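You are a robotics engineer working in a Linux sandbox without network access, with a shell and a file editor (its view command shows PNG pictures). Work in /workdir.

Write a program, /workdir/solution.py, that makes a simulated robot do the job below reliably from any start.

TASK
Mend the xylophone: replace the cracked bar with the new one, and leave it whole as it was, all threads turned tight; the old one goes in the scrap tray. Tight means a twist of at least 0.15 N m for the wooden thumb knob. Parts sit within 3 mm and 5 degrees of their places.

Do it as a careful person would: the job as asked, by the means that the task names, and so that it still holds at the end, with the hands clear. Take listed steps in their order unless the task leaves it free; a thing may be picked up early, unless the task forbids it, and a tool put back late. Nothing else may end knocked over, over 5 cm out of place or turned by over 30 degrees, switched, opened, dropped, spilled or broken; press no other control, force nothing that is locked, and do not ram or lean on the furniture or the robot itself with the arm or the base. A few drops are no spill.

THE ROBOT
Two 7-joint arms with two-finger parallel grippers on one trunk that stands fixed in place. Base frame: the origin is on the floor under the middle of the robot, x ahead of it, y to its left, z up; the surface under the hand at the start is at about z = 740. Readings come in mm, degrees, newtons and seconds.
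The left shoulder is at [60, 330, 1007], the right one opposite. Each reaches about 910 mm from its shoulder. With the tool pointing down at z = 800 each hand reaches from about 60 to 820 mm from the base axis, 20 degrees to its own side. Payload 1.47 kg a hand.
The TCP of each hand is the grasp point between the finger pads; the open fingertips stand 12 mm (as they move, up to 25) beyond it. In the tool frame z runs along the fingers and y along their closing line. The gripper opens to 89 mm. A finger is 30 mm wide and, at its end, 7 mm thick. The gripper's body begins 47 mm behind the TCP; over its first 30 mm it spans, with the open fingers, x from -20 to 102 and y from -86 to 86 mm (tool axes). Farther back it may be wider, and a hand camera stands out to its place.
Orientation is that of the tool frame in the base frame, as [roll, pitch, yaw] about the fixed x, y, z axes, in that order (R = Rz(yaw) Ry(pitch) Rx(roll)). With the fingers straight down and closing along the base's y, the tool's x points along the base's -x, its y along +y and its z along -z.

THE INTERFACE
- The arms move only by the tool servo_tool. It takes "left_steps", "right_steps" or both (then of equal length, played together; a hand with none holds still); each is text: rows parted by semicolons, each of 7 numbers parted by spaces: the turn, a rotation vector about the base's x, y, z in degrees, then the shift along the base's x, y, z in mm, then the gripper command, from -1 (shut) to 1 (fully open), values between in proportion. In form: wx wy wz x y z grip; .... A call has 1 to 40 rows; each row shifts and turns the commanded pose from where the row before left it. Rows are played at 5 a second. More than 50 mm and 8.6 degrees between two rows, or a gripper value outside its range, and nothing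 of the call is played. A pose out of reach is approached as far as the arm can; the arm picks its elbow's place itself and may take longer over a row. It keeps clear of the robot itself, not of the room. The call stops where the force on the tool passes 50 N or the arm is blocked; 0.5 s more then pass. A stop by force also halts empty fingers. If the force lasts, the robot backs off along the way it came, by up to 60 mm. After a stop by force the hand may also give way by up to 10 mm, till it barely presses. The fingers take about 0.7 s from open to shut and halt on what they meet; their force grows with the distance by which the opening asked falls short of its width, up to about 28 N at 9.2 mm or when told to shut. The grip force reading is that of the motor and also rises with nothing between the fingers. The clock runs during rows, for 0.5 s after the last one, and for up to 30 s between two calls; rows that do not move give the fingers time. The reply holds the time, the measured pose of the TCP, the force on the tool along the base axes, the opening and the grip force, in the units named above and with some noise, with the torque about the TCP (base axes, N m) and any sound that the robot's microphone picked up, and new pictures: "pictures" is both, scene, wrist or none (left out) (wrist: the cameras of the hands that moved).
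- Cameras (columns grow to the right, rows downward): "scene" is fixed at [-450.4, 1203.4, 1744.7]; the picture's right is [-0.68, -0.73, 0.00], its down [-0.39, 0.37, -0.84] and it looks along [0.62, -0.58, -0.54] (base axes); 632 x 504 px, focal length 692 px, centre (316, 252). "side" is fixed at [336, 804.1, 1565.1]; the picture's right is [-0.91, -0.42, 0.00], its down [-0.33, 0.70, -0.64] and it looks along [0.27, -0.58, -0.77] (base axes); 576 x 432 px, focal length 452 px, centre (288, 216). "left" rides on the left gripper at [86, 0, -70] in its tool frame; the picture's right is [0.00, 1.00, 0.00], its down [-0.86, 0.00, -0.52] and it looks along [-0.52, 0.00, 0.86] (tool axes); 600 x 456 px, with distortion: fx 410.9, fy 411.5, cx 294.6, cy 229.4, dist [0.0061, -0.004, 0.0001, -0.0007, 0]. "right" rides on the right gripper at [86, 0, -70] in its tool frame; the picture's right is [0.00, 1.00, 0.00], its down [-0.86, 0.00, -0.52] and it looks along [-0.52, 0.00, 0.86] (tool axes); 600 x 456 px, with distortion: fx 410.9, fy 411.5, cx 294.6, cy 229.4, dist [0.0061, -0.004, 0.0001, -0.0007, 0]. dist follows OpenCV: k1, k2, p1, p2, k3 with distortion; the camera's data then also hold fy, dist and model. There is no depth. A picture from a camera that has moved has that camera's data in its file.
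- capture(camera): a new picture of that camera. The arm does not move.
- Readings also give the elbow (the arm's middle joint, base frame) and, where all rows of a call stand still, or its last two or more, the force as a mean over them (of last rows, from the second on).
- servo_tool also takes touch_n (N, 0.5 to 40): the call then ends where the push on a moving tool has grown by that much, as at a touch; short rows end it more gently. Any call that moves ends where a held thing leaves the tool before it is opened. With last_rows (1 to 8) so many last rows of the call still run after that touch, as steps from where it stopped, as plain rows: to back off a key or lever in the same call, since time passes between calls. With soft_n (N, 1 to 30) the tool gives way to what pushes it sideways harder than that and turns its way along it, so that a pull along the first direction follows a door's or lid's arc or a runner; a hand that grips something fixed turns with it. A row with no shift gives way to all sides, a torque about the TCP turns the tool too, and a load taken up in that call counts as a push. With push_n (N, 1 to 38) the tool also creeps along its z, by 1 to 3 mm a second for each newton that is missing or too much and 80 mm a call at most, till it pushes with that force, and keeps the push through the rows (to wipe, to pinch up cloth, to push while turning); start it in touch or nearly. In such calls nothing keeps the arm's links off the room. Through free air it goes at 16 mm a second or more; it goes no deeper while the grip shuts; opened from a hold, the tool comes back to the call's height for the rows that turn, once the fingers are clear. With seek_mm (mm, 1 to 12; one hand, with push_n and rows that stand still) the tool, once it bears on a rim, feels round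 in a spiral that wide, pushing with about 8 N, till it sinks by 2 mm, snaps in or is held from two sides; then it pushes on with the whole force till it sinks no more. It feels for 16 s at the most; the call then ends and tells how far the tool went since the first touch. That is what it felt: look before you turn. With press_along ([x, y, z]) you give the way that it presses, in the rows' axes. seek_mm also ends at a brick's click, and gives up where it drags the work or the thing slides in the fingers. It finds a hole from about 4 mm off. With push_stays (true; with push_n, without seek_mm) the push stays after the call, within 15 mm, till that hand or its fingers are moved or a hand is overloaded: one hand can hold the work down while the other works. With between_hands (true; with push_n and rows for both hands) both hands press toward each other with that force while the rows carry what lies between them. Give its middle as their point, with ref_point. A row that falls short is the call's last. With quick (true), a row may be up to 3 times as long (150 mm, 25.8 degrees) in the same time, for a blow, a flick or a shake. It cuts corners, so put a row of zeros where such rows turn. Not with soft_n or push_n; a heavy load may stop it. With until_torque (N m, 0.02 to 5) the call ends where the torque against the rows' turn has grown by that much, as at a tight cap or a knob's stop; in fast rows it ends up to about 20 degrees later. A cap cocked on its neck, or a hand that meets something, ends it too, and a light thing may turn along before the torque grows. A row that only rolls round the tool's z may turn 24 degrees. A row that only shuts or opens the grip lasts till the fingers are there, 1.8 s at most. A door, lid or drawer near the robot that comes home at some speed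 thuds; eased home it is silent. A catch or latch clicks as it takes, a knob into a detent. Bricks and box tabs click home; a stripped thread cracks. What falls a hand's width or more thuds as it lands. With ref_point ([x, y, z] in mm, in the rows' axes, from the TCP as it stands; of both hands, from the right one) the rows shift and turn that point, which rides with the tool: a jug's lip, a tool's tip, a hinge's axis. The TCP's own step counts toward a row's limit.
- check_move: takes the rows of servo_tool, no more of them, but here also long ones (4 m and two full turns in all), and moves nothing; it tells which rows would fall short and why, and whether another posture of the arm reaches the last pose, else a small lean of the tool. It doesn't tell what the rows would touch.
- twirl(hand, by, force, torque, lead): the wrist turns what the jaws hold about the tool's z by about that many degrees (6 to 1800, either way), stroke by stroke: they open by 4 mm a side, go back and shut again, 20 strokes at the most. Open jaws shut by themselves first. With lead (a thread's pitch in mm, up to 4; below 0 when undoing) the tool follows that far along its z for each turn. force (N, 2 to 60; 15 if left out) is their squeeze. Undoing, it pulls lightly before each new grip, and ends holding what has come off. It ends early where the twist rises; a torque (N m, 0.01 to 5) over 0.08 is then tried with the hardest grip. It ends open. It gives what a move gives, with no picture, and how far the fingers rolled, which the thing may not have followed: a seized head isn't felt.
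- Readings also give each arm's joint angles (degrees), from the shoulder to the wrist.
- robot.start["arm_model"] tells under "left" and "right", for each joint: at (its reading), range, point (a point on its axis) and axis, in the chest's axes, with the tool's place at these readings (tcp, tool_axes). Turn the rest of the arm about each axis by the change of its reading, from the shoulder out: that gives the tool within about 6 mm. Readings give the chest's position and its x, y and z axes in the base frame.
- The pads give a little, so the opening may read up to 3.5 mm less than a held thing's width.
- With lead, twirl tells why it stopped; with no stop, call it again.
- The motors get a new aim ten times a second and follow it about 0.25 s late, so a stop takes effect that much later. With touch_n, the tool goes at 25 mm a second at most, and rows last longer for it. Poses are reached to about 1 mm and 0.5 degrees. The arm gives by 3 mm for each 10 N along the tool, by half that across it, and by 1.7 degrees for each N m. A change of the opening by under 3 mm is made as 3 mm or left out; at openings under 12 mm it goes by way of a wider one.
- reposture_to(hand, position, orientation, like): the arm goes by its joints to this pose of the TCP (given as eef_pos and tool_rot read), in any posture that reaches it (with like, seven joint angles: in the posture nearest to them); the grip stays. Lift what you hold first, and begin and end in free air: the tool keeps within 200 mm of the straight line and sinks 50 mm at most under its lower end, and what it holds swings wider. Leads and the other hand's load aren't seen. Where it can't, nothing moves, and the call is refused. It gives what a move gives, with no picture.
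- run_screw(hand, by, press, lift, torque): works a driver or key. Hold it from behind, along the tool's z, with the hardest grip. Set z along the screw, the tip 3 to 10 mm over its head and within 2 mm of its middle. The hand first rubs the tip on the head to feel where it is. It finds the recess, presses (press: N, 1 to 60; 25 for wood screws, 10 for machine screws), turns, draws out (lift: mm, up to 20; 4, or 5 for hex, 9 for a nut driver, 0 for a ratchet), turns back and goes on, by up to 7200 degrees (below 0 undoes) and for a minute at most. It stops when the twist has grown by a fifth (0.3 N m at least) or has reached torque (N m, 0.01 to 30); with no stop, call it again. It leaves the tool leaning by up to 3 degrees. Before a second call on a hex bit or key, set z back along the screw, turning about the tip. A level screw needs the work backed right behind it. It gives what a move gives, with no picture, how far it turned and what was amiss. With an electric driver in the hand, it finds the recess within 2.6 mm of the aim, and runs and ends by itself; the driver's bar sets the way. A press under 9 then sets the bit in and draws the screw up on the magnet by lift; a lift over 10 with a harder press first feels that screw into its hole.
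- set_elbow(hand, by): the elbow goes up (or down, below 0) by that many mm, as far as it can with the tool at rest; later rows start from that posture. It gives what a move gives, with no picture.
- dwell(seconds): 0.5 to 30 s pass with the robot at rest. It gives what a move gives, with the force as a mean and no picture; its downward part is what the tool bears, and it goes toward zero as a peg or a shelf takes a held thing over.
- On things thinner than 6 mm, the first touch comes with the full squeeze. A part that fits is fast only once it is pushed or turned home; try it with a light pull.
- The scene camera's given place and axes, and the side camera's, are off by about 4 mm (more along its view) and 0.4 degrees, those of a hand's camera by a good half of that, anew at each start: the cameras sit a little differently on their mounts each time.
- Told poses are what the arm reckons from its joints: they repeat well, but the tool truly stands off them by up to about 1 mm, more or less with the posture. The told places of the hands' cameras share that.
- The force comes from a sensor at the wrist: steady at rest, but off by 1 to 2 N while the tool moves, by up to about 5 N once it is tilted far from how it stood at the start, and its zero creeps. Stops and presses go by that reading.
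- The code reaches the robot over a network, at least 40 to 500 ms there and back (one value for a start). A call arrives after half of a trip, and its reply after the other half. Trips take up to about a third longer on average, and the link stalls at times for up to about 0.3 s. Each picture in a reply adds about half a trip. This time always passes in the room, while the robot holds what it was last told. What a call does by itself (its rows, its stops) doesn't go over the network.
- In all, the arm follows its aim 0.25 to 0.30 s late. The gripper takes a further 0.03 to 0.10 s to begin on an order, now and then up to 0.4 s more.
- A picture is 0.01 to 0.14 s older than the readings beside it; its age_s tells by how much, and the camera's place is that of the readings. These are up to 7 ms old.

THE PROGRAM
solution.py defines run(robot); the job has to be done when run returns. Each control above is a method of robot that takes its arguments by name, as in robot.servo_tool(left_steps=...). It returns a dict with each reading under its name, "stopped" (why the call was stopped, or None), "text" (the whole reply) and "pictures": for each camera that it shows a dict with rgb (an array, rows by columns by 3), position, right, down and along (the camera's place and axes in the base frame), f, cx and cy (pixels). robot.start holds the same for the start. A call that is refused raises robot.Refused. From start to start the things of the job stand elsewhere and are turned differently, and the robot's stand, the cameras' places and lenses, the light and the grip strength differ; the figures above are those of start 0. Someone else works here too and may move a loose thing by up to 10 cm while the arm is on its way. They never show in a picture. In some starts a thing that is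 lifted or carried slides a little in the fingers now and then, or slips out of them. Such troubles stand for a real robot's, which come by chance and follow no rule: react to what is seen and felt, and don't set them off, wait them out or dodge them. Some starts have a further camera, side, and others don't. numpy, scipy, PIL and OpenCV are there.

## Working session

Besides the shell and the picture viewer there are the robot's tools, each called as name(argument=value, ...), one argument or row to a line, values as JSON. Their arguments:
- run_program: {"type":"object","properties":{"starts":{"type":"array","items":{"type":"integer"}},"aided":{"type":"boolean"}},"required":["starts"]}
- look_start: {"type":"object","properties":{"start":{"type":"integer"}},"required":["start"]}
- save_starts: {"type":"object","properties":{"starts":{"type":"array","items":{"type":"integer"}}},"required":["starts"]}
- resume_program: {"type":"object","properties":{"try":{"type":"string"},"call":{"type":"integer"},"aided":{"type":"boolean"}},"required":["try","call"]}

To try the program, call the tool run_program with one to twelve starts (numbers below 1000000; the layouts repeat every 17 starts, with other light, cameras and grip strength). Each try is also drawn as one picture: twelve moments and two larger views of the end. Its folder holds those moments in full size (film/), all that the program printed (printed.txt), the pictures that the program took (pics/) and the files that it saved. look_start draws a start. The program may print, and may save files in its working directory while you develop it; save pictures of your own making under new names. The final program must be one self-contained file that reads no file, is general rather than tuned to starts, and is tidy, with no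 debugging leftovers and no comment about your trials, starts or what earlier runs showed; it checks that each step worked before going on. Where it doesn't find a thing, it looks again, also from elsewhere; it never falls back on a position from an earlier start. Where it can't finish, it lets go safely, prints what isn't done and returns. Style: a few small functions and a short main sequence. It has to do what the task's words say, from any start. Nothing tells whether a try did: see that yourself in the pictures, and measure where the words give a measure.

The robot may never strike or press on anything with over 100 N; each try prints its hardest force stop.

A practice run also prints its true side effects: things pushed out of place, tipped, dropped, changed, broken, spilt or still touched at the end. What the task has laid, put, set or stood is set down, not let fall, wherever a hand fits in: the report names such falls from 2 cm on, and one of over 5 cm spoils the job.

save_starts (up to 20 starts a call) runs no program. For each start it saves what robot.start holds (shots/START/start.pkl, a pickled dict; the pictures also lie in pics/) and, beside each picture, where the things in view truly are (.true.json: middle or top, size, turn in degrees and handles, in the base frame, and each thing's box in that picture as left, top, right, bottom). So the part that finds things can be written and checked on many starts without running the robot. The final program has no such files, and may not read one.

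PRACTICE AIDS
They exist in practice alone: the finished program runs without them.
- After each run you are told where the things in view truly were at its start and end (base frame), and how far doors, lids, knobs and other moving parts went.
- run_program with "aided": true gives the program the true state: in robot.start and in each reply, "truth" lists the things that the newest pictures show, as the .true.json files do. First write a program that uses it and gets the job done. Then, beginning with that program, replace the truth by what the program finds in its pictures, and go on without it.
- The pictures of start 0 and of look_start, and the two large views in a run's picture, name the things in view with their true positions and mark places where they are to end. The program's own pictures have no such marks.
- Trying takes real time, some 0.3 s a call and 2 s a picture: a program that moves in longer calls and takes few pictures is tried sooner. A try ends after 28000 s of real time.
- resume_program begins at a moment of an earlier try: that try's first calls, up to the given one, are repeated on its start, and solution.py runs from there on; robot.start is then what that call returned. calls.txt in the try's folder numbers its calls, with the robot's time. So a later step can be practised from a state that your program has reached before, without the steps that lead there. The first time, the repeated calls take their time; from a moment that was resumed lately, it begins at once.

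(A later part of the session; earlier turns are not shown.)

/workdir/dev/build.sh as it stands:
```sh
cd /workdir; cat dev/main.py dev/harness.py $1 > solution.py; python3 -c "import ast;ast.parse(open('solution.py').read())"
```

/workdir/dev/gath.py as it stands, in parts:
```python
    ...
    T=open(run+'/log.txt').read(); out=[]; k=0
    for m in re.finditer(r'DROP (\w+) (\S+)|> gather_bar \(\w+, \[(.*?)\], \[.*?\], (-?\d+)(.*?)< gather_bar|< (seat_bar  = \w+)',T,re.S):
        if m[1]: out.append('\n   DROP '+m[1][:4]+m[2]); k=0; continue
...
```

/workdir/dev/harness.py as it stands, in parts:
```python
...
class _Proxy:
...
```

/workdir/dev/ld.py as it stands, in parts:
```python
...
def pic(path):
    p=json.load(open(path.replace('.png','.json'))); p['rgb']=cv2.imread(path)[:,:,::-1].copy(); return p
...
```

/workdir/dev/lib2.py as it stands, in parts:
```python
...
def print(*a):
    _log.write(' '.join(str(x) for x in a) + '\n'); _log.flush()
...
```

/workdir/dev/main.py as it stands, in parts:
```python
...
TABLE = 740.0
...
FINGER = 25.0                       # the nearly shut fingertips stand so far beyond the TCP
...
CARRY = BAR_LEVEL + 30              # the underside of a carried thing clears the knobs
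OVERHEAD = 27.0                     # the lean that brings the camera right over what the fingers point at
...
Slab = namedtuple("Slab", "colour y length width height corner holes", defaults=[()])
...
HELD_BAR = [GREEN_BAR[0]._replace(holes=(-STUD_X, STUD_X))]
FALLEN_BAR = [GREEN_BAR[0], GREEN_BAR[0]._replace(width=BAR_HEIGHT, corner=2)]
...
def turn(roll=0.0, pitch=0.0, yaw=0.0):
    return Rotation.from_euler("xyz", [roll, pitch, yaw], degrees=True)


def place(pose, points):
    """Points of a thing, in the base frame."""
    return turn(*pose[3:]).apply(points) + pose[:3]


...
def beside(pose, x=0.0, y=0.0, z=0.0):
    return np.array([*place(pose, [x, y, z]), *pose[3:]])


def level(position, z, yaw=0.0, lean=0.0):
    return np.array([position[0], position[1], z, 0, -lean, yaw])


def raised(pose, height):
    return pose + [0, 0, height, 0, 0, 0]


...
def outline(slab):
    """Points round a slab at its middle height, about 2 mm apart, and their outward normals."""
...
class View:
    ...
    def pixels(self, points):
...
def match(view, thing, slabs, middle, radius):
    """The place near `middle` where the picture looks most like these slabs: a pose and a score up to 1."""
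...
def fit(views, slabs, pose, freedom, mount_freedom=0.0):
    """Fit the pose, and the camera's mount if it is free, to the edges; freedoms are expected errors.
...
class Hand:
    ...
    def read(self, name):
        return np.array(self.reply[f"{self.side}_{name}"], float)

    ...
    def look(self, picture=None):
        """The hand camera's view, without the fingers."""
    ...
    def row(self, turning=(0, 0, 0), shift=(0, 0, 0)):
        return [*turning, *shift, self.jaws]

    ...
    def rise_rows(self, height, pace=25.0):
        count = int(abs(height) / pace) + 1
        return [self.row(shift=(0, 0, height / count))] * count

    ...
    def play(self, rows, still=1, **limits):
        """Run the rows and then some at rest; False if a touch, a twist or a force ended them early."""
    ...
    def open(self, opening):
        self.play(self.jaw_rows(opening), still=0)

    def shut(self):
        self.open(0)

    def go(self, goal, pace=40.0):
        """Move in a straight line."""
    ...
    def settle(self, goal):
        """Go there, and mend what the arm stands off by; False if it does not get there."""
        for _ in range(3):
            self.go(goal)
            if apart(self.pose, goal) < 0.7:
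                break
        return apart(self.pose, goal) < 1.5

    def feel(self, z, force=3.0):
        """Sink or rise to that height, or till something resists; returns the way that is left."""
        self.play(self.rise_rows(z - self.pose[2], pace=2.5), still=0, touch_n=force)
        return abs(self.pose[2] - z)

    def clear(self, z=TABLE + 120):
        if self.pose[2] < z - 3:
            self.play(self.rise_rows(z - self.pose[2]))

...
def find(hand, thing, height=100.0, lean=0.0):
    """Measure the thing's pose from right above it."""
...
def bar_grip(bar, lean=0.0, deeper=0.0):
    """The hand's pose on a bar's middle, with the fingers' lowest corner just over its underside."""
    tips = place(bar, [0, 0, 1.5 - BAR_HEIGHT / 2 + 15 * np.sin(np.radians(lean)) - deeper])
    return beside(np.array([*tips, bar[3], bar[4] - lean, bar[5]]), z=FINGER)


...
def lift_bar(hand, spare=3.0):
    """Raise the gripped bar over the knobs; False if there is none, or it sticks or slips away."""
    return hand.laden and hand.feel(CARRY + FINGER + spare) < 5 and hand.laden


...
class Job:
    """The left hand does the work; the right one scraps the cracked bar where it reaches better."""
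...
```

View /workdir/dev/m.png

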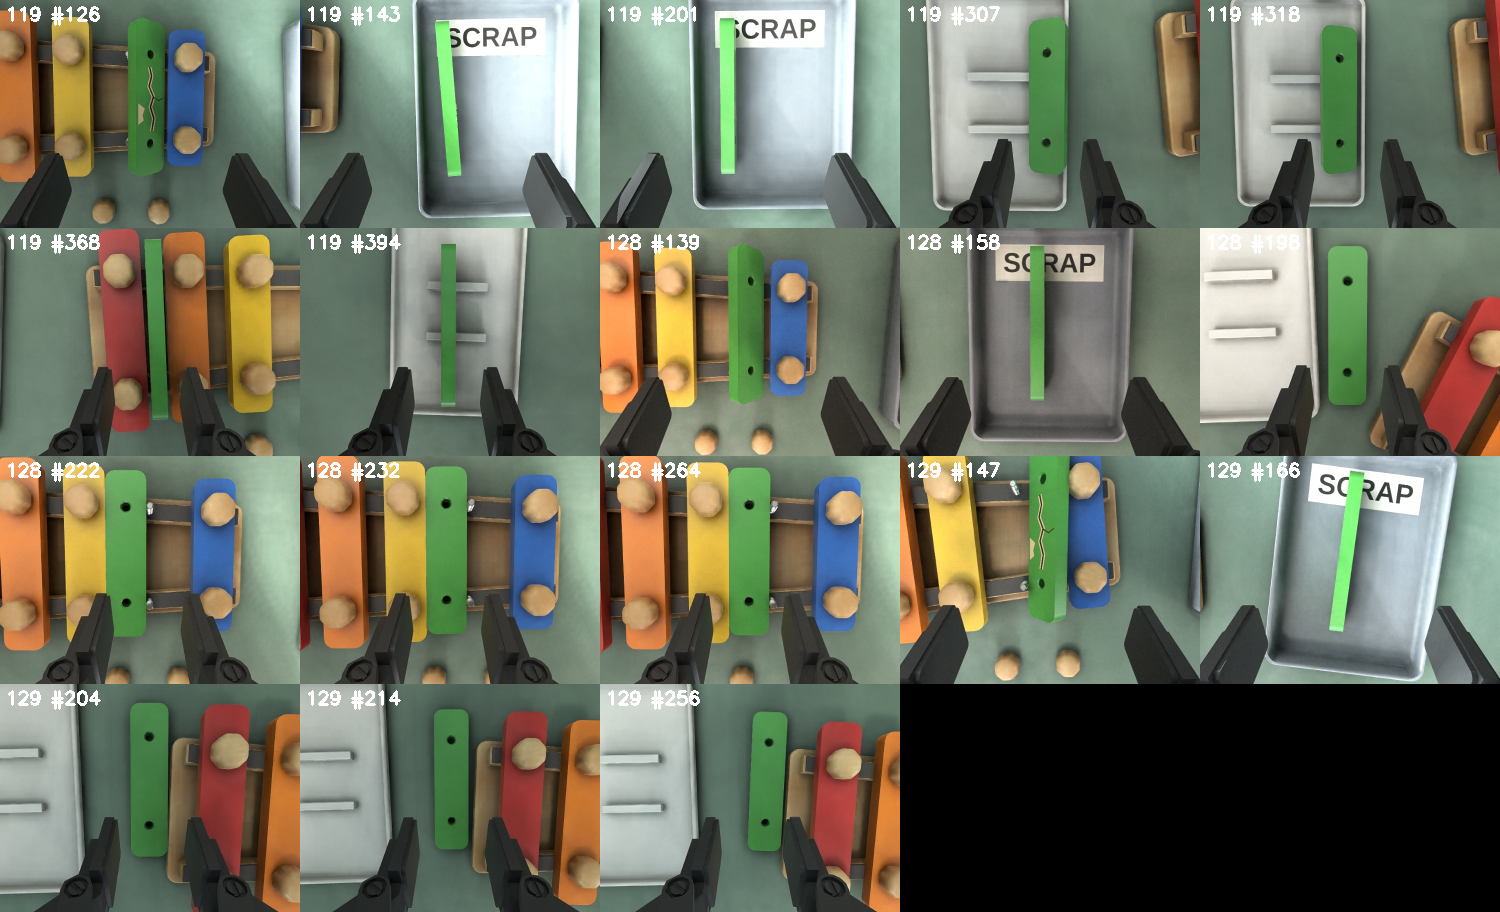

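```bash
cd /workdir; grep -n "> lay_bar" -A12 runs/024_start129/log.txt | sed -n 12,45p | cut -c1-200
cat > dev/e12.py <<'EOF'

def run(robot):
    robot = _Proxy(robot); job = Job(robot); h = job.right
    h.jaws = 1.0; h.mount = np.array([-1.1, 1, -3, 0, 0, 0])
    job.old.pose = np.array([650, 15, 765, 0, 0, 0.])
    bar = find(h, job.old, lean=OVERHEAD)
    h.shut()
    top = bar_grip(level(bar, CARRY + 10, bar[5]))
    h.settle(top); h.feel(TABLE + FINGER)
    h.play([h.row(shift=turn(yaw=bar[5]).apply([-4, 0, 0]))] * 7, push_n=4)
    h.clear(); h.open(89)
    bar2 = find(h, job.old, lean=OVERHEAD)
    grip = bar_grip(beside(level(bar2, 760, bar2[5]), x=-62))
    h.open(42); h.settle(raised(grip, 60)); h.feel(grip[2]); h.play(h.rise_rows(2)); h.shut()
    lift_bar(h, 25); h.look()
    h.go(h.pose + [0, -200, 0, 0, 0, 0], pace=25); h.look()
    h.feel(760); h.open(42); h.clear()
EOF
sh dev/build.sh dev/e12.py
```

```text
256-  #142 376.6 servo r 7 d -73.9 -163.7 102.2 -4.9 | p 580.9 -207.5 961.8 r -179.7 -20.1 -7.7 J 1 1 14 31 F -0.1 -0.1 0.0 T 0.01 op 88.9 
257-  #143 capture right [('toy xy', [654, 85, 765], -90, 0), ('new ba', [679, 379, 758], -87, 0), ('wooden', [524, -1, 748], 41, 0), ('wooden', [527, 62, 748], 45, 0)]
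--
282:  > lay_bar (right, [ 655.6 -217.2 750. 0. -0. -7.5], 0) 
283-   #153 402.0 servo r 11 d 6.0 -236.4 0.0 -1.6 | p 654.4 -228.6 853.7 r -145.1 0.0 -7.5 J -35 38 41 -3 F -0.4 0.5 -0.5 T -0.03 op 12.0 
284-   #154 409.4 servo r 38 d 0.0 0.0 -94.9 0.0 | p 654.6 -228.7 778.7 r -145.1 0.1 -7.5 J -32 46 38 -6 F -0.5 0.1 0.2 T -0.03 op 12.0 STOP stopped in row 32 (right hand): the force on the tool chang
285-   #155 410.8 servo r 2 d 0.0 0.0 9.0 0.0 | p 653.7 -228.5 787.6 r -145.1 0.1 -7.4 J -32 45 39 -6 F -0.6 0.3 -0.7 T -0.06 op 12.0 
286-   #156 412.3 servo r 1 d 0.0 0.0 0.0 0.0 | p 653.9 -228.6 787.6 r -145.1 0.0 -7.5 J -32 45 39 -6 F -0.6 0.3 -0.2 T -0.06 op 42.4 
287-   #157 414.5 servo r 6 d -3.0 -22.7 32.8 0.0 | p 651.2 -251.5 821.2 r -145.1 0.0 -7.4 J -36 41 40 -7 F -0.7 0.5 -0.3 T -0.05 op 42.4 
288-  < lay_bar  = None
289- < gather_bar  = None
290- > leave_bar (right, cracked bar) 
291-  #158 415.6 servo r 1 d 0.0 0.0 0.0 0.0 | p 651.2 -251.6 821.0 r -145.1 0.0 -7.5 J -36 41 40 -7 F -0.5 0.5 -0.3 T -0.04 op 42.4 
292-  #159 417.2 servo r 3 d 0.0 0.0 39.0 0.0 | p 651.3 -250.8 859.9 r -145.2 -0.2 -7.5 J -37 36 41 -5 F -0.2 0.1 -0.1 T -0.02 op 42.4 
293- < leave_bar  = None
294- #160 418.8 servo r 1 d 0.0 0.0 0.0 0.0 | p 651.4 -251.1 859.6 r -145.2 -0.2 -7.5 J -37 36 41 -5 F -0.3 0.2 -0.2 T -0.02 op 88.9 
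--
320:  > lay_bar (right, [ 655.8 -217.1 750. 0. -0. -7.5], 0) 
321-   #172 449.1 servo r 4 d -8.3 -16.0 0.0 -1.6 | p 653.8 -229.9 856.3 r -144.9 0.1 -7.6 J -45 45 55 7 F -0.3 0.3 -0.6 T -0.03 op 12.0 
322-   #173 457.8 servo r 40 d 0.0 0.0 -97.5 0.0 | p 654.5 -229.0 771.2 r -145.0 0.1 -7.5 J -42 54 50 5 F 0.0 0.3 -0.3 T -0.01 op 12.0 STOP stopped in row 38 (right hand): the force on the tool change
323-   #174 459.2 servo r 2 d 0.0 0.0 9.0 0.0 | p 653.3 -228.9 779.3 r -145.0 0.1 -7.5 J -42 53 50 5 F -0.2 0.3 -0.7 T -0.02 op 12.0 
324-   #175 460.5 servo r 1 d 0.0 0.0 0.0 0.0 | p 653.5 -229.0 780.4 r -145.0 0.1 -7.5 J -42 53 50 5 F -0.2 0.3 -0.5 T -0.02 op 41.6 
325-   #176 462.7 servo r 6 d -2.9 -22.8 32.8 0.0 | p 651.3 -251.9 813.1 r -145.0 0.1 -7.5 J -46 49 53 4 F -0.2 0.3 -0.2 T -0.02 op 41.6 
326-  < lay_bar  = None
327- < gather_bar  = None
328- > leave_bar (right, cracked bar) 
329-  #177 463.9 servo r 1 d 0.0 0.0 0.0 0.0 | p 651.4 -251.8 813.0 r -145.0 0.1 -7.5 J -46 49 53 4 F -0.3 0.3 -0.2 T -0.02 op 41.6 
330-  #178 465.5 servo r 3 d 0.0 0.0 47.0 0.0 | p 650.7 -251.9 860.0 r -145.0 0.1 -7.6 J -48 45 56 5 F -0.2 0.2 0.0 T -0.01 op 41.6 
331- < leave_bar  = None
332- #179 467.0 servo r 1 d 0.0 0.0 0.0 0.0 | p 650.8 -252.0 859.9 r -145.0 0.1 -7.5 J -48 45 56 5 F -0.2 0.4 -0.3 T -0.01 op 88.9 
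```

resume_program(
  try="024_start120",
  call=141,
  aided=true,
)

```text
start 120: the program ran to its end; ended at 411 s after 21 calls; force stops 0; side effects: none; picture: runs/025_start120/film.png
truly, at the start (base frame, mm): toy xylophone middle [676.0, 78.0, 765.0], turned -90.0 degrees; red bar middle [676.0, 186.0, 776.0], turned -90.0 degrees; orange bar middle [676.0, 132.0, 776.0], turned -90.0 degrees; yellow bar middle [676.0, 78.0, 776.0], turned -90.0 degrees; new bar middle [668.0, 365.0, 758.0], turned -100.0 degrees; blue bar middle [676.0, -30.0, 776.0], turned -90.0 degrees; wooden thumb knob middle [626.0, 186.0, 790.0], turned -90.0 degrees; wooden thumb knob middle [726.0, 186.0, 790.0], turned -90.0 degrees; wooden thumb knob middle [629.0, 132.0, 790.0], turned -90.0 degrees; wooden thumb knob middle [723.0, 132.0, 790.0], turned -90.0 degrees; wooden thumb knob middle [632.0, 78.0, 790.0], turned -90.0 degrees; wooden thumb knob middle [719.0, 78.0, 790.0], turned -90.0 degrees; wooden thumb knob middle [636.0, 24.0, 790.0], turned -90.0 degrees; wooden thumb knob middle [716.0, 24.0, 790.0], turned -90.0 degrees; wooden thumb knob middle [639.0, -30.0, 790.0], turned -90.0 degrees; wooden thumb knob middle [713.0, -30.0, 790.0], turned -90.0 degrees
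truly, at the end (base frame, mm): toy xylophone middle [661.0, 101.0, 765.0], turned -92.0 degrees; red bar middle [664.0, 209.0, 776.0], turned -92.0 degrees; orange bar middle [662.0, 155.0, 776.0], turned -92.0 degrees; yellow bar middle [661.0, 101.0, 776.0], turned -92.0 degrees; new bar middle [668.0, 365.0, 758.0], turned -100.0 degrees; blue bar middle [658.0, -7.0, 776.0], turned -92.0 degrees; wooden thumb knob middle [614.0, 210.0, 790.0], turned -91.0 degrees; wooden thumb knob middle [714.0, 208.0, 790.0], turned -91.0 degrees; wooden thumb knob middle [616.0, 156.0, 790.0], turned -91.0 degrees; wooden thumb knob middle [709.0, 154.0, 790.0], turned -91.0 degrees; wooden thumb knob middle [618.0, 102.0, 790.0], turned -91.0 degrees; wooden thumb knob middle [704.0, 100.0, 790.0], turned -91.0 degrees; wooden thumb knob middle [526.0, 2.0, 748.0], turned 42.0 degrees; wooden thumb knob middle [527.0, 66.0, 748.0], turned 45.0 degrees; wooden thumb knob middle [621.0, -6.0, 790.0], turned -92.0 degrees; wooden thumb knob middle [695.0, -8.0, 790.0], turned -92.0 degrees
```

```bash
cd /workdir; cut -c1-210 runs/025_start120/log.txt; python3 - <<'EOF'
import glob,cv2,numpy as np
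f=sorted(glob.glob('runs/025_start120/pics/*right*.*g')); print(f)
ims=[cv2.resize(cv2.imread(x),(400,304)) for x in f[-5:]]
cv2.imwrite('dev/m.png',np.hstack(ims))
EOF
```

```text
> find (right, cracked bar) {'lean': 27.0}
 #1 371.0 servo r 5 d -49.7 29.3 -6.4 0.5 | p 604.8 14.2 853.5 r 179.9 -27.1 0.2 J 31 28 3 64 F 0.5 0.3 0.2 T -0.04 op 88.5 
 #2 capture right [('toy xy', [655, 88, 765], -90, 0), ('new ba', [668, 365, 758], -100, 0), ('wooden', [526, 2, 748], 42, 0), ('wooden', [527, 66, 748], 45, 0)]
 < match (pic2, cracked bar) = ([647.8 12.8 765. 0. 0. 0. ], 0.79)
 < fit ((pic2), (green)) = ([653.7 14.6 770.1 -0. -0.2 -0.3], [-1.1 1. -3. 0. 0. 0. ], 4.83)
 < match (pic2, cracked bar) = ([647.8 12.8 765. 0. 0. 0. ], 0.39)
< find  = [647.8 12.8 765. 0. 0. 0. ]
#3 374.0 servo r 1 d 0.0 0.0 0.0 0.0 | p 604.9 14.4 853.6 r 179.9 -27.1 0.2 J 31 28 3 64 F 0.4 0.4 0.3 T -0.04 op 0.0 
#4 375.9 servo r 5 d 42.9 -1.6 -17.1 -0.2 | p 647.3 13.1 835.9 r -179.9 0.2 -0.1 J 21 51 15 36 F 0.3 0.6 0.1 T -0.01 op 0.0 
#5 379.2 servo r 29 d 0.0 0.0 -70.9 0.0 | p 648.6 13.7 814.7 r -179.9 0.1 -0.1 J 21 53 15 36 F 0.2 0.7 0.9 T 0.0 op 0.0 STOP stopped in row 12 (right hand): the force on the tool changed by as much as was asked
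#6 381.7 servo r 8 d -28.0 0.0 0.0 0.0 | p 620.9 13.4 814.8 r -179.8 -0.2 -0.1 J 20 47 15 38 F 2.8 0.7 4.6 T 0.0 op 0.0 
#7 383.2 servo r 3 d 0.0 0.0 45.2 0.0 | p 620.1 13.0 856.7 r 179.9 0.1 0.0 J 20 44 16 37 F 0.1 0.2 0.2 T 0.0 op 0.0 
#8 384.9 servo r 1 d 0.0 0.0 0.0 0.0 | p 620.3 12.9 857.0 r 179.9 0.1 0.0 J 20 44 16 37 F 0.1 0.2 0.2 T -0.01 op 88.9 
> find (right, cracked bar) {'lean': 27.0}
 #9 386.8 servo r 5 d -17.9 -0.1 -2.9 0.0 | p 601.8 13.2 854.7 r -179.6 -26.9 -0.2 J 31 28 3 64 F 0.8 0.3 0.0 T -0.03 op 88.9 
 #10 capture right [('toy xy', [655, 88, 765], -90, 0), ('new ba', [668, 365, 758], -100, 0), ('wooden', [526, 2, 748], 42, 0), ('wooden', [527, 66, 748], 45, 0)]
 < match (pic10, cracked bar) = ([647.8 15. 765. 0. 0. 0. ], 0.80)
 < fit ((pic10), (green)) = ([652.9 15.2 768.6 -0. -0.3 0.4], [-1.1 1. -3. 0. 0. 0. ], 4.65)
 < match (pic10, cracked bar) = ([647.8 15. 765. 0. 0. 0. ], 0.40)
< find  = [647.8 15. 765. 0. 0. 0. ]
#11 389.6 servo r 1 d 0.0 0.0 0.0 0.0 | p 602.4 13.2 854.0 r -179.8 -27.3 -0.2 J 32 28 2 64 F 0.3 0.0 0.3 T -0.01 op 42.3 
#12 391.5 servo r 5 d -16.6 1.8 -13.5 0.2 | p 585.3 15.5 840.6 r 179.9 0.4 0.0 J 21 39 16 40 F 0.3 0.3 0.0 T 0.0 op 42.3 
#13 395.7 servo r 25 d 0.0 0.0 -60.1 0.0 | p 585.6 15.2 806.2 r 179.8 0.3 0.0 J 21 42 15 40 F 0.0 0.0 0.4 T -0.01 op 42.3 STOP stopped in row 16 (right hand): the force on the tool changed by as much as was ask
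#14 397.0 servo r 2 d 0.0 0.0 2.0 0.0 | p 585.8 15.5 808.3 r 179.8 0.3 0.0 J 21 42 15 40 F 0.3 0.5 0.2 T -0.01 op 42.3 
#15 398.9 servo r 1 d 0.0 0.0 0.0 0.0 | p 588.3 17.1 817.6 r -179.9 -0.6 -0.1 J 21 41 15 40 F 0.5 -0.2 11.0 T -0.03 op 0.0 
> lift_bar (right, 25) 
< lift_bar  = False
#16 capture right [('toy xy', [661, 101, 765], -92, 0), ('new ba', [668, 365, 758], -100, 0), ('wooden', [526, 2, 748], 42, 0), ('wooden', [527, 66, 748], 45, 0)]
#17 402.4 servo r 10 d 0.0 -200.0 0.0 0.0 | p 585.1 -184.8 808.3 r 179.8 0.3 0.0 J 3 26 13 21 F 0.6 0.1 0.3 T -0.02 op 0.0 
#18 capture right [('toy xy', [661, 101, 765], -92, 0), ('new ba', [668, 365, 758], -100, 0), ('wooden', [526, 2, 748], 42, 0), ('wooden', [527, 66, 748], 45, 0)]
#19 407.7 servo r 20 d 0.0 0.0 -48.3 0.0 | p 585.6 -184.4 768.6 r 179.8 0.3 0.0 J 4 31 12 22 F 0.1 0.3 1.4 T -0.01 op 0.0 STOP stopped in row 19 (right hand): the force on the tool changed by as much as was ask
#20 409.2 servo r 1 d 0.0 0.0 0.0 0.0 | p 585.0 -184.0 768.6 r 179.8 0.2 0.0 J 4 31 12 22 F 0.3 0.5 0.1 T -0.01 op 41.6 
#21 411.1 servo r 5 d 0.0 0.0 91.4 0.0 | p 585.2 -184.8 860.1 r 179.8 0.2 -0.1 J 3 21 13 20 F -0.1 -0.1 0.2 T -0.01 op 41.6 
['runs/025_start120/pics/178_right.png', 'runs/025_start120/pics/187_right.png', 'runs/025_start120/pics/193_right.png', 'runs/025_start120/pics/196_right.png']
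```

View /workdir/dev/m.png

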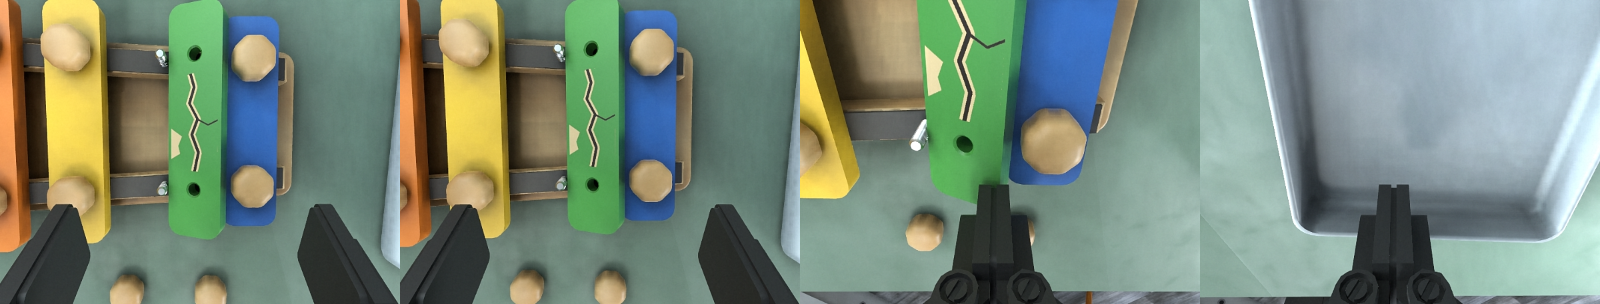

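```bash
cd /workdir; for r in 120 123; do grep -n "> gather_bar .*, -15" -A9 runs/024_start$r/log.txt | head -10 | cut -c1-250; done
```

```text
333: > gather_bar (right, [660.2 40.6 781.3 -0.1 0.3 0.1], [ 651.8 -209.4 750. 0. -0. -3. ], -15, 2) 
334-  #177 431.8 servo r 1 d 0.0 0.0 0.0 0.0 | p 608.4 21.8 854.5 r -179.9 -27.3 0.0 J 11 33 27 74 F 0.7 0.2 -0.1 T -0.02 op 41.6 
335-  #178 434.4 servo r 5 d 50.9 24.2 -13.5 -3.6 | p 654.4 42.9 843.8 r 166.6 -4.3 0.3 J 32 73 23 41 F 0.5 -0.2 0.2 T -0.02 op 41.6  right hand out of reach, approached as far as the arm can: row 4 (row 4: the arm is stretched; short by 6.0 mm and 3
336-  #179 436.2 servo r 2 d 4.9 3.1 -2.8 -0.2 | p 653.6 43.4 842.3 r 166.6 -4.2 0.3 J 32 72 23 41 F 0.0 -0.3 0.7 T -0.01 op 41.6  right hand out of reach, approached as far as the arm can: row 1 (row 1: the arm is stretched; short by 7.0 mm and 3.0 
337-  #180 437.4 servo r 2 d 5.7 2.6 -1.3 -0.2 | p 654.0 43.2 842.4 r 166.6 -4.2 0.3 J 32 73 23 41 F 0.5 -0.2 0.5 T -0.02 op 41.6  right hand out of reach, approached as far as the arm can: row 1 (row 1: the arm is stretched; short by 6.0 mm and 3.0 
338- < gather_bar  = None
339- > leave_bar (right, cracked bar) 
340-  #181 438.5 servo r 1 d 0.0 0.0 0.0 0.0 | p 654.0 43.2 842.3 r 166.6 -4.2 0.3 J 32 73 23 41 F 0.0 0.0 0.4 T -0.01 op 41.6 
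341-  #182 440.1 servo r 2 d 0.0 0.0 17.7 0.0 | p 652.1 41.8 859.9 r 166.6 -4.2 0.3 J 32 71 23 41 F 0.4 0.1 0.1 T -0.02 op 41.6 
342- < leave_bar  = None
309: > gather_bar (left, [550.1 44.2 765. 0. 0. 0. ], [ 535.2 -169.3 750. 0. -0. 15.6], -15, 0) 
310-  #163 354.2 servo l 1 d 0.0 0.0 0.0 0.0 | p 504.8 48.2 853.4 r -179.8 -26.8 0.2 J 74 13 -40 60 F 0.7 0.6 0.4 T -0.02 op 41.9 
311-  #164 356.1 servo l 6 d 45.3 1.3 -12.4 -3.7 | p 550.4 49.9 841.7 r 164.9 -0.3 0.0 J 36 23 -11 6 F 0.5 0.6 0.3 T 0.0 op 41.9 
312-  #165 361.0 servo l 29 d 0.0 0.0 -70.9 0.0 | p 550.8 49.8 799.0 r 164.9 -0.3 0.1 J 35 27 -9 3 F 1.2 1.0 1.5 T 0.01 op 41.9 STOP stopped in row 21 (left hand): the force on the tool changed by as much as was asked; the commanded pose now l
313-  #166 362.1 servo l 1 d 0.0 0.0 0.0 0.0 | p 550.5 48.1 800.7 r 164.6 -0.4 -0.1 J 35 27 -9 3 F 0.3 -1.1 3.6 T -0.01 op 35.2 
314-  > lift_bar (left) {'spare': 25}
315-   #167 363.4 servo l 23 d 0.0 0.0 55.3 0.0 | p 549.9 48.7 800.9 r 164.7 -0.3 -0.3 J 35 27 -9 3 F 0.8 0.5 0.9 T -0.01 op 35.2 STOP stopped in row 3 (left hand): the force on the tool changed by as much as was asked; the commanded pose now li
316-  < lift_bar  = False
317- < gather_bar  = None
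318- > leave_bar (left, cracked bar) 
```

```bash
cd /workdir; cat dev/ld.py; cat dev/t14.py | head -50
```

```text
import json,cv2,numpy as np,glob
def pic(path):
    p=json.load(open(path.replace('.png','.json'))); p['rgb']=cv2.imread(path)[:,:,::-1].copy(); return p
def nth(run,k):
    """picture of the k-th capture (0-based) after the start"""
    return pic([f for f in sorted(glob.glob(run+'/pics/*.png')) if not f.split('/')[-1].startswith('000')][k])
def bycall(run,n):
    caps=[int(l.split()[0][1:]) for l in open(run+'/log.txt') if ' capture ' in l]
    return [f for f in sorted(glob.glob(run+'/pics/*.png')) if not f.split('/')[-1].startswith('000')][caps.index(n)]
# replay logged close measurements through the current vision code
import sys,re,pickle; sys.path.insert(0,'dev')
from main import *
from ld import *
np.set_printoptions(precision=1,suppress=True,linewidth=150)
class R: pass
num=lambda s:np.array([float(x) for x in re.findall(r'-?\d+\.?\d*',s)])
res={}
for run in sorted(sum((glob.glob('runs/'+a) for a in sys.argv[1:]),[])):
    r=R(); r.start=pickle.load(open('shots/0/start.pkl','rb')); j=Job(r)
    th={'xylophone':j.xylophone,'new bar':j.new,'cracked bar':j.old,'scrap tray':j.tray,'knob':j.knobs[STUD_X]}
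    files=[f for f in sorted(glob.glob(run+'/pics/*.png')) if not f.split('/')[-1].startswith('000')]; k=-1; st={}; L=open(run+'/log.txt').read().split('\n'); cnt={}
    for i,l in enumerate(L):
        m=re.search(r'(servo|repos) ([lr]) .*\| p (\S+ \S+ \S+) r (\S+ \S+ \S+) .* op (\S+)',l)
        if m: st[m[2]]=(num(m[3]),num(m[4]),float(m[5]))
        if ' capture ' in l: k+=1; cam=l.split()[2]
        m=re.search(r'< match \(pic(\d+), (.*)\) = \(\[(.*)\], (.*)\)',l)
        if m and m[1]!='0' and cam in('left','right') and '< fit' in L[i+1]:
            cnt[m[2]]=cnt.get(m[2],0)+1
            if m[2]=='xylophone' and cnt[m[2]]%4!=1: continue
            h=getattr(j,cam); p,ro,op=st[cam[0]]; h.reply={cam+'_eef_pos':p,cam+'_tool_rot':ro,cam+'_opening':op}
            f=re.search(r'= \(\[(.*)\], \[(.*)\], (.*)\)',L[i+1]); h.mount=num(f[2]); v=h.look(pic(files[k])); t=th[m[2]]
            pose,score=match(v,t,t.slabs,num(m[3]),40 if m[2]=='knob' else 130); pose,_,sup=fit([v],t.slabs,pose,t.freedom)
            res.setdefault(m[2],[]).append((round(float(score),2),round(float(sup)),float(m[4]),round(float(f[3])),round(float(np.linalg.norm((pose-num(f[1]))[:3])),1),run[9:],m[1]))
for n,a in res.items():
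    print(n,len(a),'median',np.median([x[:5] for x in a],axis=0).tolist()); print('  low score',sorted(a)[:3]); print('  low support',sorted(a,key=lambda x:x[1])[:3]); print('  moved',sorted(a,key=lambda x:-x[4])[:2])
```

```bash
cd /workdir; cat > dev/t16.py <<'EOF'
# tilted fits on the pictures taken just before each gather attempt
import sys,re,pickle; sys.path.insert(0,'dev')
from main import *
from ld import *
np.set_printoptions(precision=0,suppress=True,linewidth=150)
class R: pass
num=lambda s:np.array([float(x) for x in re.findall(r'-?\d+\.?\d*',s)])
ims=[]
for run in sorted(sum((glob.glob('runs/'+a) for a in sys.argv[1:]),[])):
    r=R(); r.start=pickle.load(open('shots/0/start.pkl','rb')); j=Job(r)
    files=[f for f in sorted(glob.glob(run+'/pics/*.png')) if not f.split('/')[-1].startswith('000')]; k=-1; st={}; L=open(run+'/log.txt').read().split('\n'); since=0
    for i,l in enumerate(L):
        m=re.search(r'(servo|repos) ([lr]) .*\| p (\S+ \S+ \S+) r (\S+ \S+ \S+) .* op (\S+)',l)
        if m: st[m[2]]=(num(m[3]),num(m[4]),float(m[5]))
        if ' capture ' in l: k+=1; cam=l.split()[2]; tr=re.search(r"\('new ba'.*?\)",l); n=l.split()[0]
        if '< fit' in l: mount=num(re.search(r'= \(\[(.*)\], \[(.*)\], (.*)\)',l)[2])
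        if 'DROP' in l: since=0
        m=re.search(r'> gather_bar \(\w+, \[(.*?)\]',l)
        if m:
            since+=1
            if since>2: continue
            h=getattr(j,cam); p,ro,op=st[cam[0]]; h.reply={cam+'_eef_pos':p,cam+'_tool_rot':ro,cam+'_opening':op}; h.mount=mount
            v=h.look(pic(files[k])); near=num(m[1])
            rough,sc=match(v,j.old,FALLEN_BAR,near,130)
            res=[]
            for roll in (0,-35,35):
                pose,_,sup=fit([v],HELD_BAR,rough+[0,0,0,roll,0,0],[8,8,15,15,5,4]); res.append((sup,pose))
            pose,_,sup=fit([v],[Slab('green',0,139,12,34,2)],rough,[8,8,15,10,5,4]); res.append((sup,pose))
            print(run[9:],n,' | '.join('%d %s'%(s,p[1:5]) for s,p in res),tr[0][10:] if cam=='left' and tr else '')
            im=cv2.imread(files[k]); b=int(np.argmax([s for s,_ in res])); pose=res[b][1]
            sl=HELD_BAR[0] if b<3 else Slab('green',0,139,12,34,2)
            pts,_=outline(sl)
            for z,c in ((1,(0,0,255)),(-1,(255,0,0))):
                for q in v.pixels(place(pose,pts+[0,0,z*sl.height/2])): cv2.circle(im,tuple(int(round(x)) for x in q),1,c,-1)
            im=im[0:400,190:410]; cv2.putText(im,run[-3:]+n+' r%d'%pose[3],(2,16),0,0.55,(255,255,255),2); ims.append(im)
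while len(ims)%9: ims.append(0*ims[0])
cv2.imwrite('dev/m.png',np.vstack([np.hstack(ims[i:i+9]) for i in range(0,len(ims),9)]))
EOF
python3 dev/t16.py '024_*'
```

```text
start119 #126 18 [186. 783.   6.  -0.] | 14 [186. 784. -34.   2.] | 72 [186. 785.  38.   0.] | 9 [194. 764. -14.  -1.]  [647, 558, 758], -98, 0)
start119 #143 14 [ -9. 773.   6.   0.] | 30 [  1. 788. -91.  -1.] | 33 [ -2. 760.  87.   1.] | 26 [ -1. 754.   1.   2.]  [647, 558, 758], -98, 0)
start119 #307 24 [511. 757.   1.   1.] | 72 [511. 755. -20.   0.] | 18 [511. 755.  17.   0.] | 10 [502. 746.   7.   0.]  [645, 511, 755], -98, 20)
start119 #318 71 [520. 755.  18.   0.] | 22 [520. 749. -33.   1.] | 71 [520. 755.  18.   0.] | 22 [519. 748. -51.   0.]  [645, 520, 755], -98, 19)
start119 #368 3 [342. 761. -17.  -2.] | 22 [337. 767. -85.  -0.] | 18 [335. 764.  79.   2.] | 13 [337. 769.   5.  -1.]  [640, 337, 787], 81, 90)
start119 #394 18 [579. 775.   1.   7.] | 34 [570. 767. -88.   0.] | 40 [568. 768.  88.   1.] | 26 [569. 762.   0.   0.]  [637, 568, 769], 172, 90)Traceback (most recent call last):
  File "/workdir/dev/t16.py", line 16, in <module>
    if '< fit' in l: mount=num(re.search(r'= \(\[(.*)\], \[(.*)\], (.*)\)',l)[2])
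                               ~~~~~~~~~~~~~~~~~~~~~~~~~~~~~~~~~~~~~~~~~~~~~~^^^
TypeError: 'NoneType' object is not subscriptable
```

View /workdir/dev/m.png

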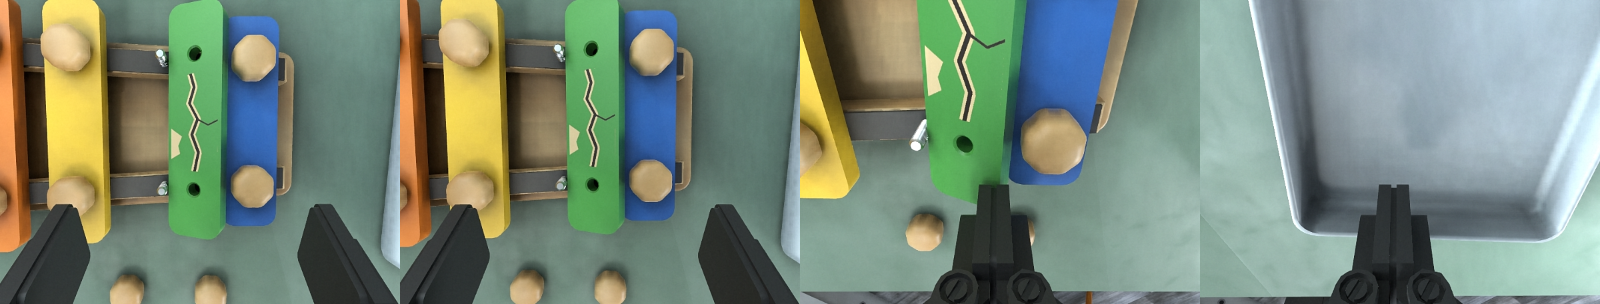

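```bash
cd /workdir; sed -i "s/if '< fit' in l: mount/if '< fit (' in l: mount/" dev/t16.py; python3 dev/t16.py '024_*' '023_*' | cut -c1-170
```

```text
start119 #161 71 [515. 759.  -2.   2.] | 65 [514. 758.  -9.   3.] | 64 [515. 758.   6.   2.] | 24 [520. 749. -18.  -3.]  [655, 514, 759], -73, 3)
start119 #190 10 [347. 754.  -2.   4.] | 16 [340. 770. -81.  -1.] | 16 [338. 772.  83.  -2.] | 8 [338. 797.   1.  -7.]  [644, 337, 787], 95, 90)
start120 #180 13 [171. 784.  -1.  -0.] | 16 [181. 778. -72.   7.] | 32 [184. 762.  93.  -1.] | 11 [182. 775.   0.  -0.]  [659, 173, 788], -89, 62)
start120 #202 2 [189. 780.  -7.  -2.] | 14 [180. 783. -86.  -3.] | 16 [178. 784.  86.  -3.] | 13 [180. 790.   0.  -5.]  [653, 180, 787], -149, 90)
start120 #253 10 [185. 763.  -5.   0.] | 14 [178. 764. -86.   1.] | 15 [177. 779.  79.  -8.] | 13 [178. 769.   1.  -9.]  [676, 180, 784], -2, 89)
start120 #271 11 [186. 772.  -8.  -4.] | 29 [178. 805. -94. -12.] | 16 [176. 783.  84.  -9.] | 13 [175. 767.  -8.  -9.]  [677, 173, 785], -49, 74)
start121 #136 12 [-74. 768.   6.   1.] | 72 [-73. 787. -53.  -0.] | 11 [-75. 769.  33.   1.] | 13 [-73. 775.  21.  -3.] 
start121 #154 54 [-163.  749.   -0.   -1.] | 60 [-164.  746.  -10.    0.] | 35 [-163.  748.   13.   -0.] | 11 [-172.  752.    4.   -5.] 
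start121 #169 68 [-148.  746.    0.   -0.] | 61 [-148.  745.  -10.    1.] | 66 [-147.  746.    6.    0.] | 11 [-156.  755.    4.   -4.] 
start122 #153 17 [ 52. 772.  -6.   1.] | 13 [ 52. 776. -37.   1.] | 72 [ 51. 786.  46.   0.] | 17 [ 57. 776. -19.  -4.] 
start122 #165 20 [ 63. 760.   0.  -6.] | 25 [ 54. 773. -83.   1.] | 35 [ 53. 772.  86.   2.] | 25 [ 53. 779.  -3.   3.] 
start122 #226 59 [363. 754.  16.   0.] | 53 [361. 752.  -2.   2.] | 54 [363. 751.  10.   3.] | 18 [355. 738.  14.  -2.]  [640, 362, 755], -94, 17)
start122 #246 61 [409. 751.  14.   2.] | 52 [408. 751. -11.   2.] | 55 [410. 753.  16.   1.] | 22 [411. 749.  13.  -8.]  [642, 409, 754], -94, 16)
start122 #479 7 [224. 781. -15.   1.] | 9 [216. 763. -86.  -1.] | 10 [215. 803.  90.  -1.] | 6 [214. 752.  -8.  -2.]  [638, 205, 788], -98, 69)
start123 #124 19 [ 38. 769. -25.  -1.] | 19 [ 38. 769. -26.  -1.] | 5 [ 39. 774.   6.  -0.] | 5 [ 49. 755.  -2.  -1.]  [576, 411, 758], -98, 0)
start123 #137 19 [ 38. 769. -25.  -0.] | 20 [ 38. 770. -26.   0.] | 5 [ 39. 774.   6.   0.] | 5 [ 50. 751.  -2.   0.]  [576, 411, 758], -98, 0)
start124 #136 20 [ 38. 765.  -7.  -0.] | 16 [ 39. 766. -25.   0.] | 5 [ 40. 778.  20.  -0.] | 5 [ 51. 749.   1.  -2.] 
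start124 #147 20 [ 38. 769. -26.  -0.] | 19 [ 38. 768. -25.  -1.] | 3 [ 38. 769.  13.   1.] | 12 [ 27. 759.   3.  -2.] 
start125 #127 64 [-23. 746.  -0.  -1.] | 61 [-23. 746.  -7.   0.] | 61 [-22. 746.   7.   0.] | 6 [-15. 777.   3.  -2.]  [672, 450, 758], -83, 0)
start125 #138 72 [-23. 746.  -1.  -0.] | 68 [-23. 745.  -8.   1.] | 72 [-22. 746.   6.  -0.] | 6 [-29. 778.   2.  -1.]  [672, 450, 758], -83, 0)
start125 #155 64 [-43. 746.  -1.  -0.] | 65 [-43. 746.  -7.   0.] | 63 [-43. 746.  -0.  -0.] | 6 [-47. 799.  -1.  -4.]  [672, 450, 758], -83, 0)
start125 #187 59 [405. 753.  15.   1.] | 51 [402. 750. -11.   2.] | 59 [405. 753.  15.   1.] | 24 [409. 745. -13.  -4.]  [659, 405, 755], 97, 164)
start125 #206 59 [379. 752.  16.   1.] | 25 [378. 754. -13.  -2.] | 59 [379. 752.  16.   1.] | 10 [378. 749.  52.  -9.]  [672, 379, 754], 98, 164)
start125 #292 9 [183. 755.  -8.   1.] | 11 [176. 770. -81.  -4.] | 8 [175. 760.  81.  -3.] | 13 [174. 796.  -2.  -8.]  [676, 175, 787], -97, 90)
start125 #321 16 [179. 764.  -8.  -2.] | 33 [172. 783. -91.  -1.] | 22 [170. 782.  82.   0.] | 23 [172. 781.  -0.  -1.]  [680, 173, 787], -81, 90)
start127 #144 64 [ 73. 747.  -1.  -0.] | 55 [ 72. 746.  -9.   1.] | 55 [ 73. 747.  -0.  -0.] | 12 [ 67. 777.   5.  -1.]  [619, 545, 758], -108, 0)
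start127 #176 11 [341. 775.  -5. -10.] | 6 [332. 773. -87.  -0.] | 7 [331. 769.  80.   0.] | 12 [331. 757.   5.   1.]  [628, 333, 787], 50, 90)
start127 #201 6 [561. 763.  -6.   0.] | 28 [552. 790. -91.  -2.] | 33 [550. 792.  92.  -3.] | 13 [550. 764.   0.  -3.]  [647, 550, 769], 162, 90)
start127 #228 6 [358. 777.  12.  -1.] | 12 [347. 776. -92.  -1.] | 20 [347. 796.  87.  -2.] | 5 [345. 752.   2.  -0.]  [636, 341, 788], 90, 119)
start127 #247 3 [359. 782.  28.   0.] | 30 [348. 795. -92.  -3.] | 43 [347. 792.  92.  -3.] | 6 [347. 768.  -2.  -1.]  [634, 340, 788], 91, 120)
start119 #126 18 [186. 783.   6.  -0.] | 14 [186. 784. -34.   2.] | 72 [186. 785.  38.   0.] | 9 [194. 764. -14.  -1.]  [647, 558, 758], -98, 0)
start119 #143 14 [ -9. 773.   6.   0.] | 30 [  1. 788. -91.  -1.] | 33 [ -2. 760.  87.   1.] | 26 [ -1. 754.   1.   2.]  [647, 558, 758], -98, 0)
start119 #307 24 [511. 757.   1.   1.] | 72 [511. 755. -20.   0.] | 18 [511. 755.  17.   0.] | 10 [502. 746.   7.   0.]  [645, 511, 755], -98, 20)
start119 #318 71 [520. 755.  18.   0.] | 22 [520. 749. -33.   1.] | 71 [520. 755.  18.   0.] | 22 [519. 748. -51.   0.]  [645, 520, 755], -98, 19)
start119 #368 3 [342. 761. -17.  -2.] | 22 [337. 767. -85.  -0.] | 18 [335. 764.  79.   2.] | 13 [337. 769.   5.  -1.]  [640, 337, 787], 81, 90)
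start119 #394 18 [579. 775.   1.   7.] | 34 [570. 767. -88.   0.] | 40 [568. 768.  88.   1.] | 26 [569. 762.   0.   0.]  [637, 568, 769], 172, 90)
start120 #148 57 [ 13. 782. -22.   0.] | 21 [ 15. 767. -30.  -1.] | 8 [ 15. 773.   4.  -1.] | 7 [ 25. 762.   1.   1.] 
start120 #162 59 [ 26. 782. -21.   0.] | 60 [ 26. 782. -21.   0.] | 9 [ 26. 780.  28.  -1.] | 6 [ 40. 762.   6.   0.] 
start122 #137 38 [ 43. 780. -22.   2.] | 20 [ 45. 769. -30.  -0.] | 8 [ 46. 773.   8.   0.] | 7 [ 55. 760.  -2.   0.] 
start122 #149 60 [ 57. 781. -21.   1.] | 20 [ 61. 767. -31.   0.] | 7 [ 62. 776.  25.  -2.] | 6 [ 71. 761.   4.   2.] 
start123 #130 70 [ 37. 782. -22.  -0.] | 31 [ 37. 775. -20.   5.] | 40 [ 37. 780. -21.   1.] | 7 [ 49. 762.  -0.   1.]  [576, 411, 758], -98, 0)
start123 #146 55 [ 39. 782. -21.   0.] | 19 [ 41. 770. -27.  -0.] | 26 [ 41. 774.   4.  -1.] | 7 [ 51. 762.  -2.   3.]  [576, 411, 758], -98, 0)
start124 #138 19 [ 47. 782.  19.  -1.] | 11 [ 46. 784. -42.  -1.] | 72 [ 45. 786.  46.  -0.] | 9 [ 50. 769. -22.  -1.] 
start124 #176 23 [443. 758.  -1.   0.] | 21 [444. 755. -21.  -1.] | 72 [443. 755.  20.   0.] | 12 [445. 745.   5.  -1.]  [633, 445, 755], 87, 161)
start124 #200 10 [201. 762.  -1.   1.] | 20 [193. 769. -86.  -6.] | 20 [192. 778.  81.  -8.] | 13 [193. 771.   4.  -6.]  [632, 196, 787], -59, 90)
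start126 #148 71 [-32. 782. -23.  -0.] | 71 [-32. 782. -23.  -0.] | 11 [-29. 771.   5.  -1.] | 10 [-21. 769.  -2.   2.] 
start126 #160 8 [-18. 758.  -6.  -1.] | 20 [-18. 766. -31.  -1.] | 6 [-17. 769.  21.  -2.] | 6 [ -8. 762.   5.  -0.] 
start128 #139 19 [ 48. 782.  18.  -0.] | 12 [ 47. 784. -42.  -0.] | 72 [ 46. 785.  45.  -0.] | 6 [ 36. 752.   6.  -2.] 
start128 #158 8 [-190.  777.  -22.    3.] | 28 [-178.  768.  -85.    4.] | 36 [-178.  760.   90.    4.] | 25 [-178.  756.   -0.    7.] 
start128 #198 72 [320. 746.   0.   1.] | 70 [320. 747.  -6.   0.] | 68 [320. 747.   7.   0.] | 11 [311. 736.   4.  -1.]  [659, 319, 746], 116, 180)
start128 #222 62 [ 80. 776.  -1.   0.] | 62 [ 80. 776.  -2.   0.] | 61 [ 80. 776.   2.   0.] | 10 [ 79. 788. -40.  -0.]  [643, 80, 776], 90, 180)
start128 #232 67 [ 80. 776.   2.   0.] | 63 [ 80. 776.  -6.  -0.] | 67 [ 80. 776.   2.   0.] | 12 [ 70. 765.   5.   1.]  [643, 80, 776], 90, 180)
start129 #147 11 [  6. 772. -15.  -0.] | 26 [  7. 782. -47.   0.] | 12 [  7. 770.  36.   1.] | 5 [  1. 775.  14.  -7.] 
start129 #166 10 [-199.  775.   -7.    1.] | 24 [-206.  768.  -88.    5.] | 35 [-208.  760.   87.    4.] | 26 [-207.  757.    1.    9.] 
start129 #204 64 [249. 746.  -1.   0.] | 60 [248. 747.  -9.  -0.] | 65 [249. 746.   6.   0.] | 7 [250. 772.  39.   0.]  [682, 249, 746], -88, 0)
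start129 #214 68 [249. 746.  -0.   0.] | 63 [248. 746.  -9.   0.] | 66 [249. 746.   5.   0.] | 11 [240. 736.   9.  -2.]  [682, 249, 746], -88, 0)
```

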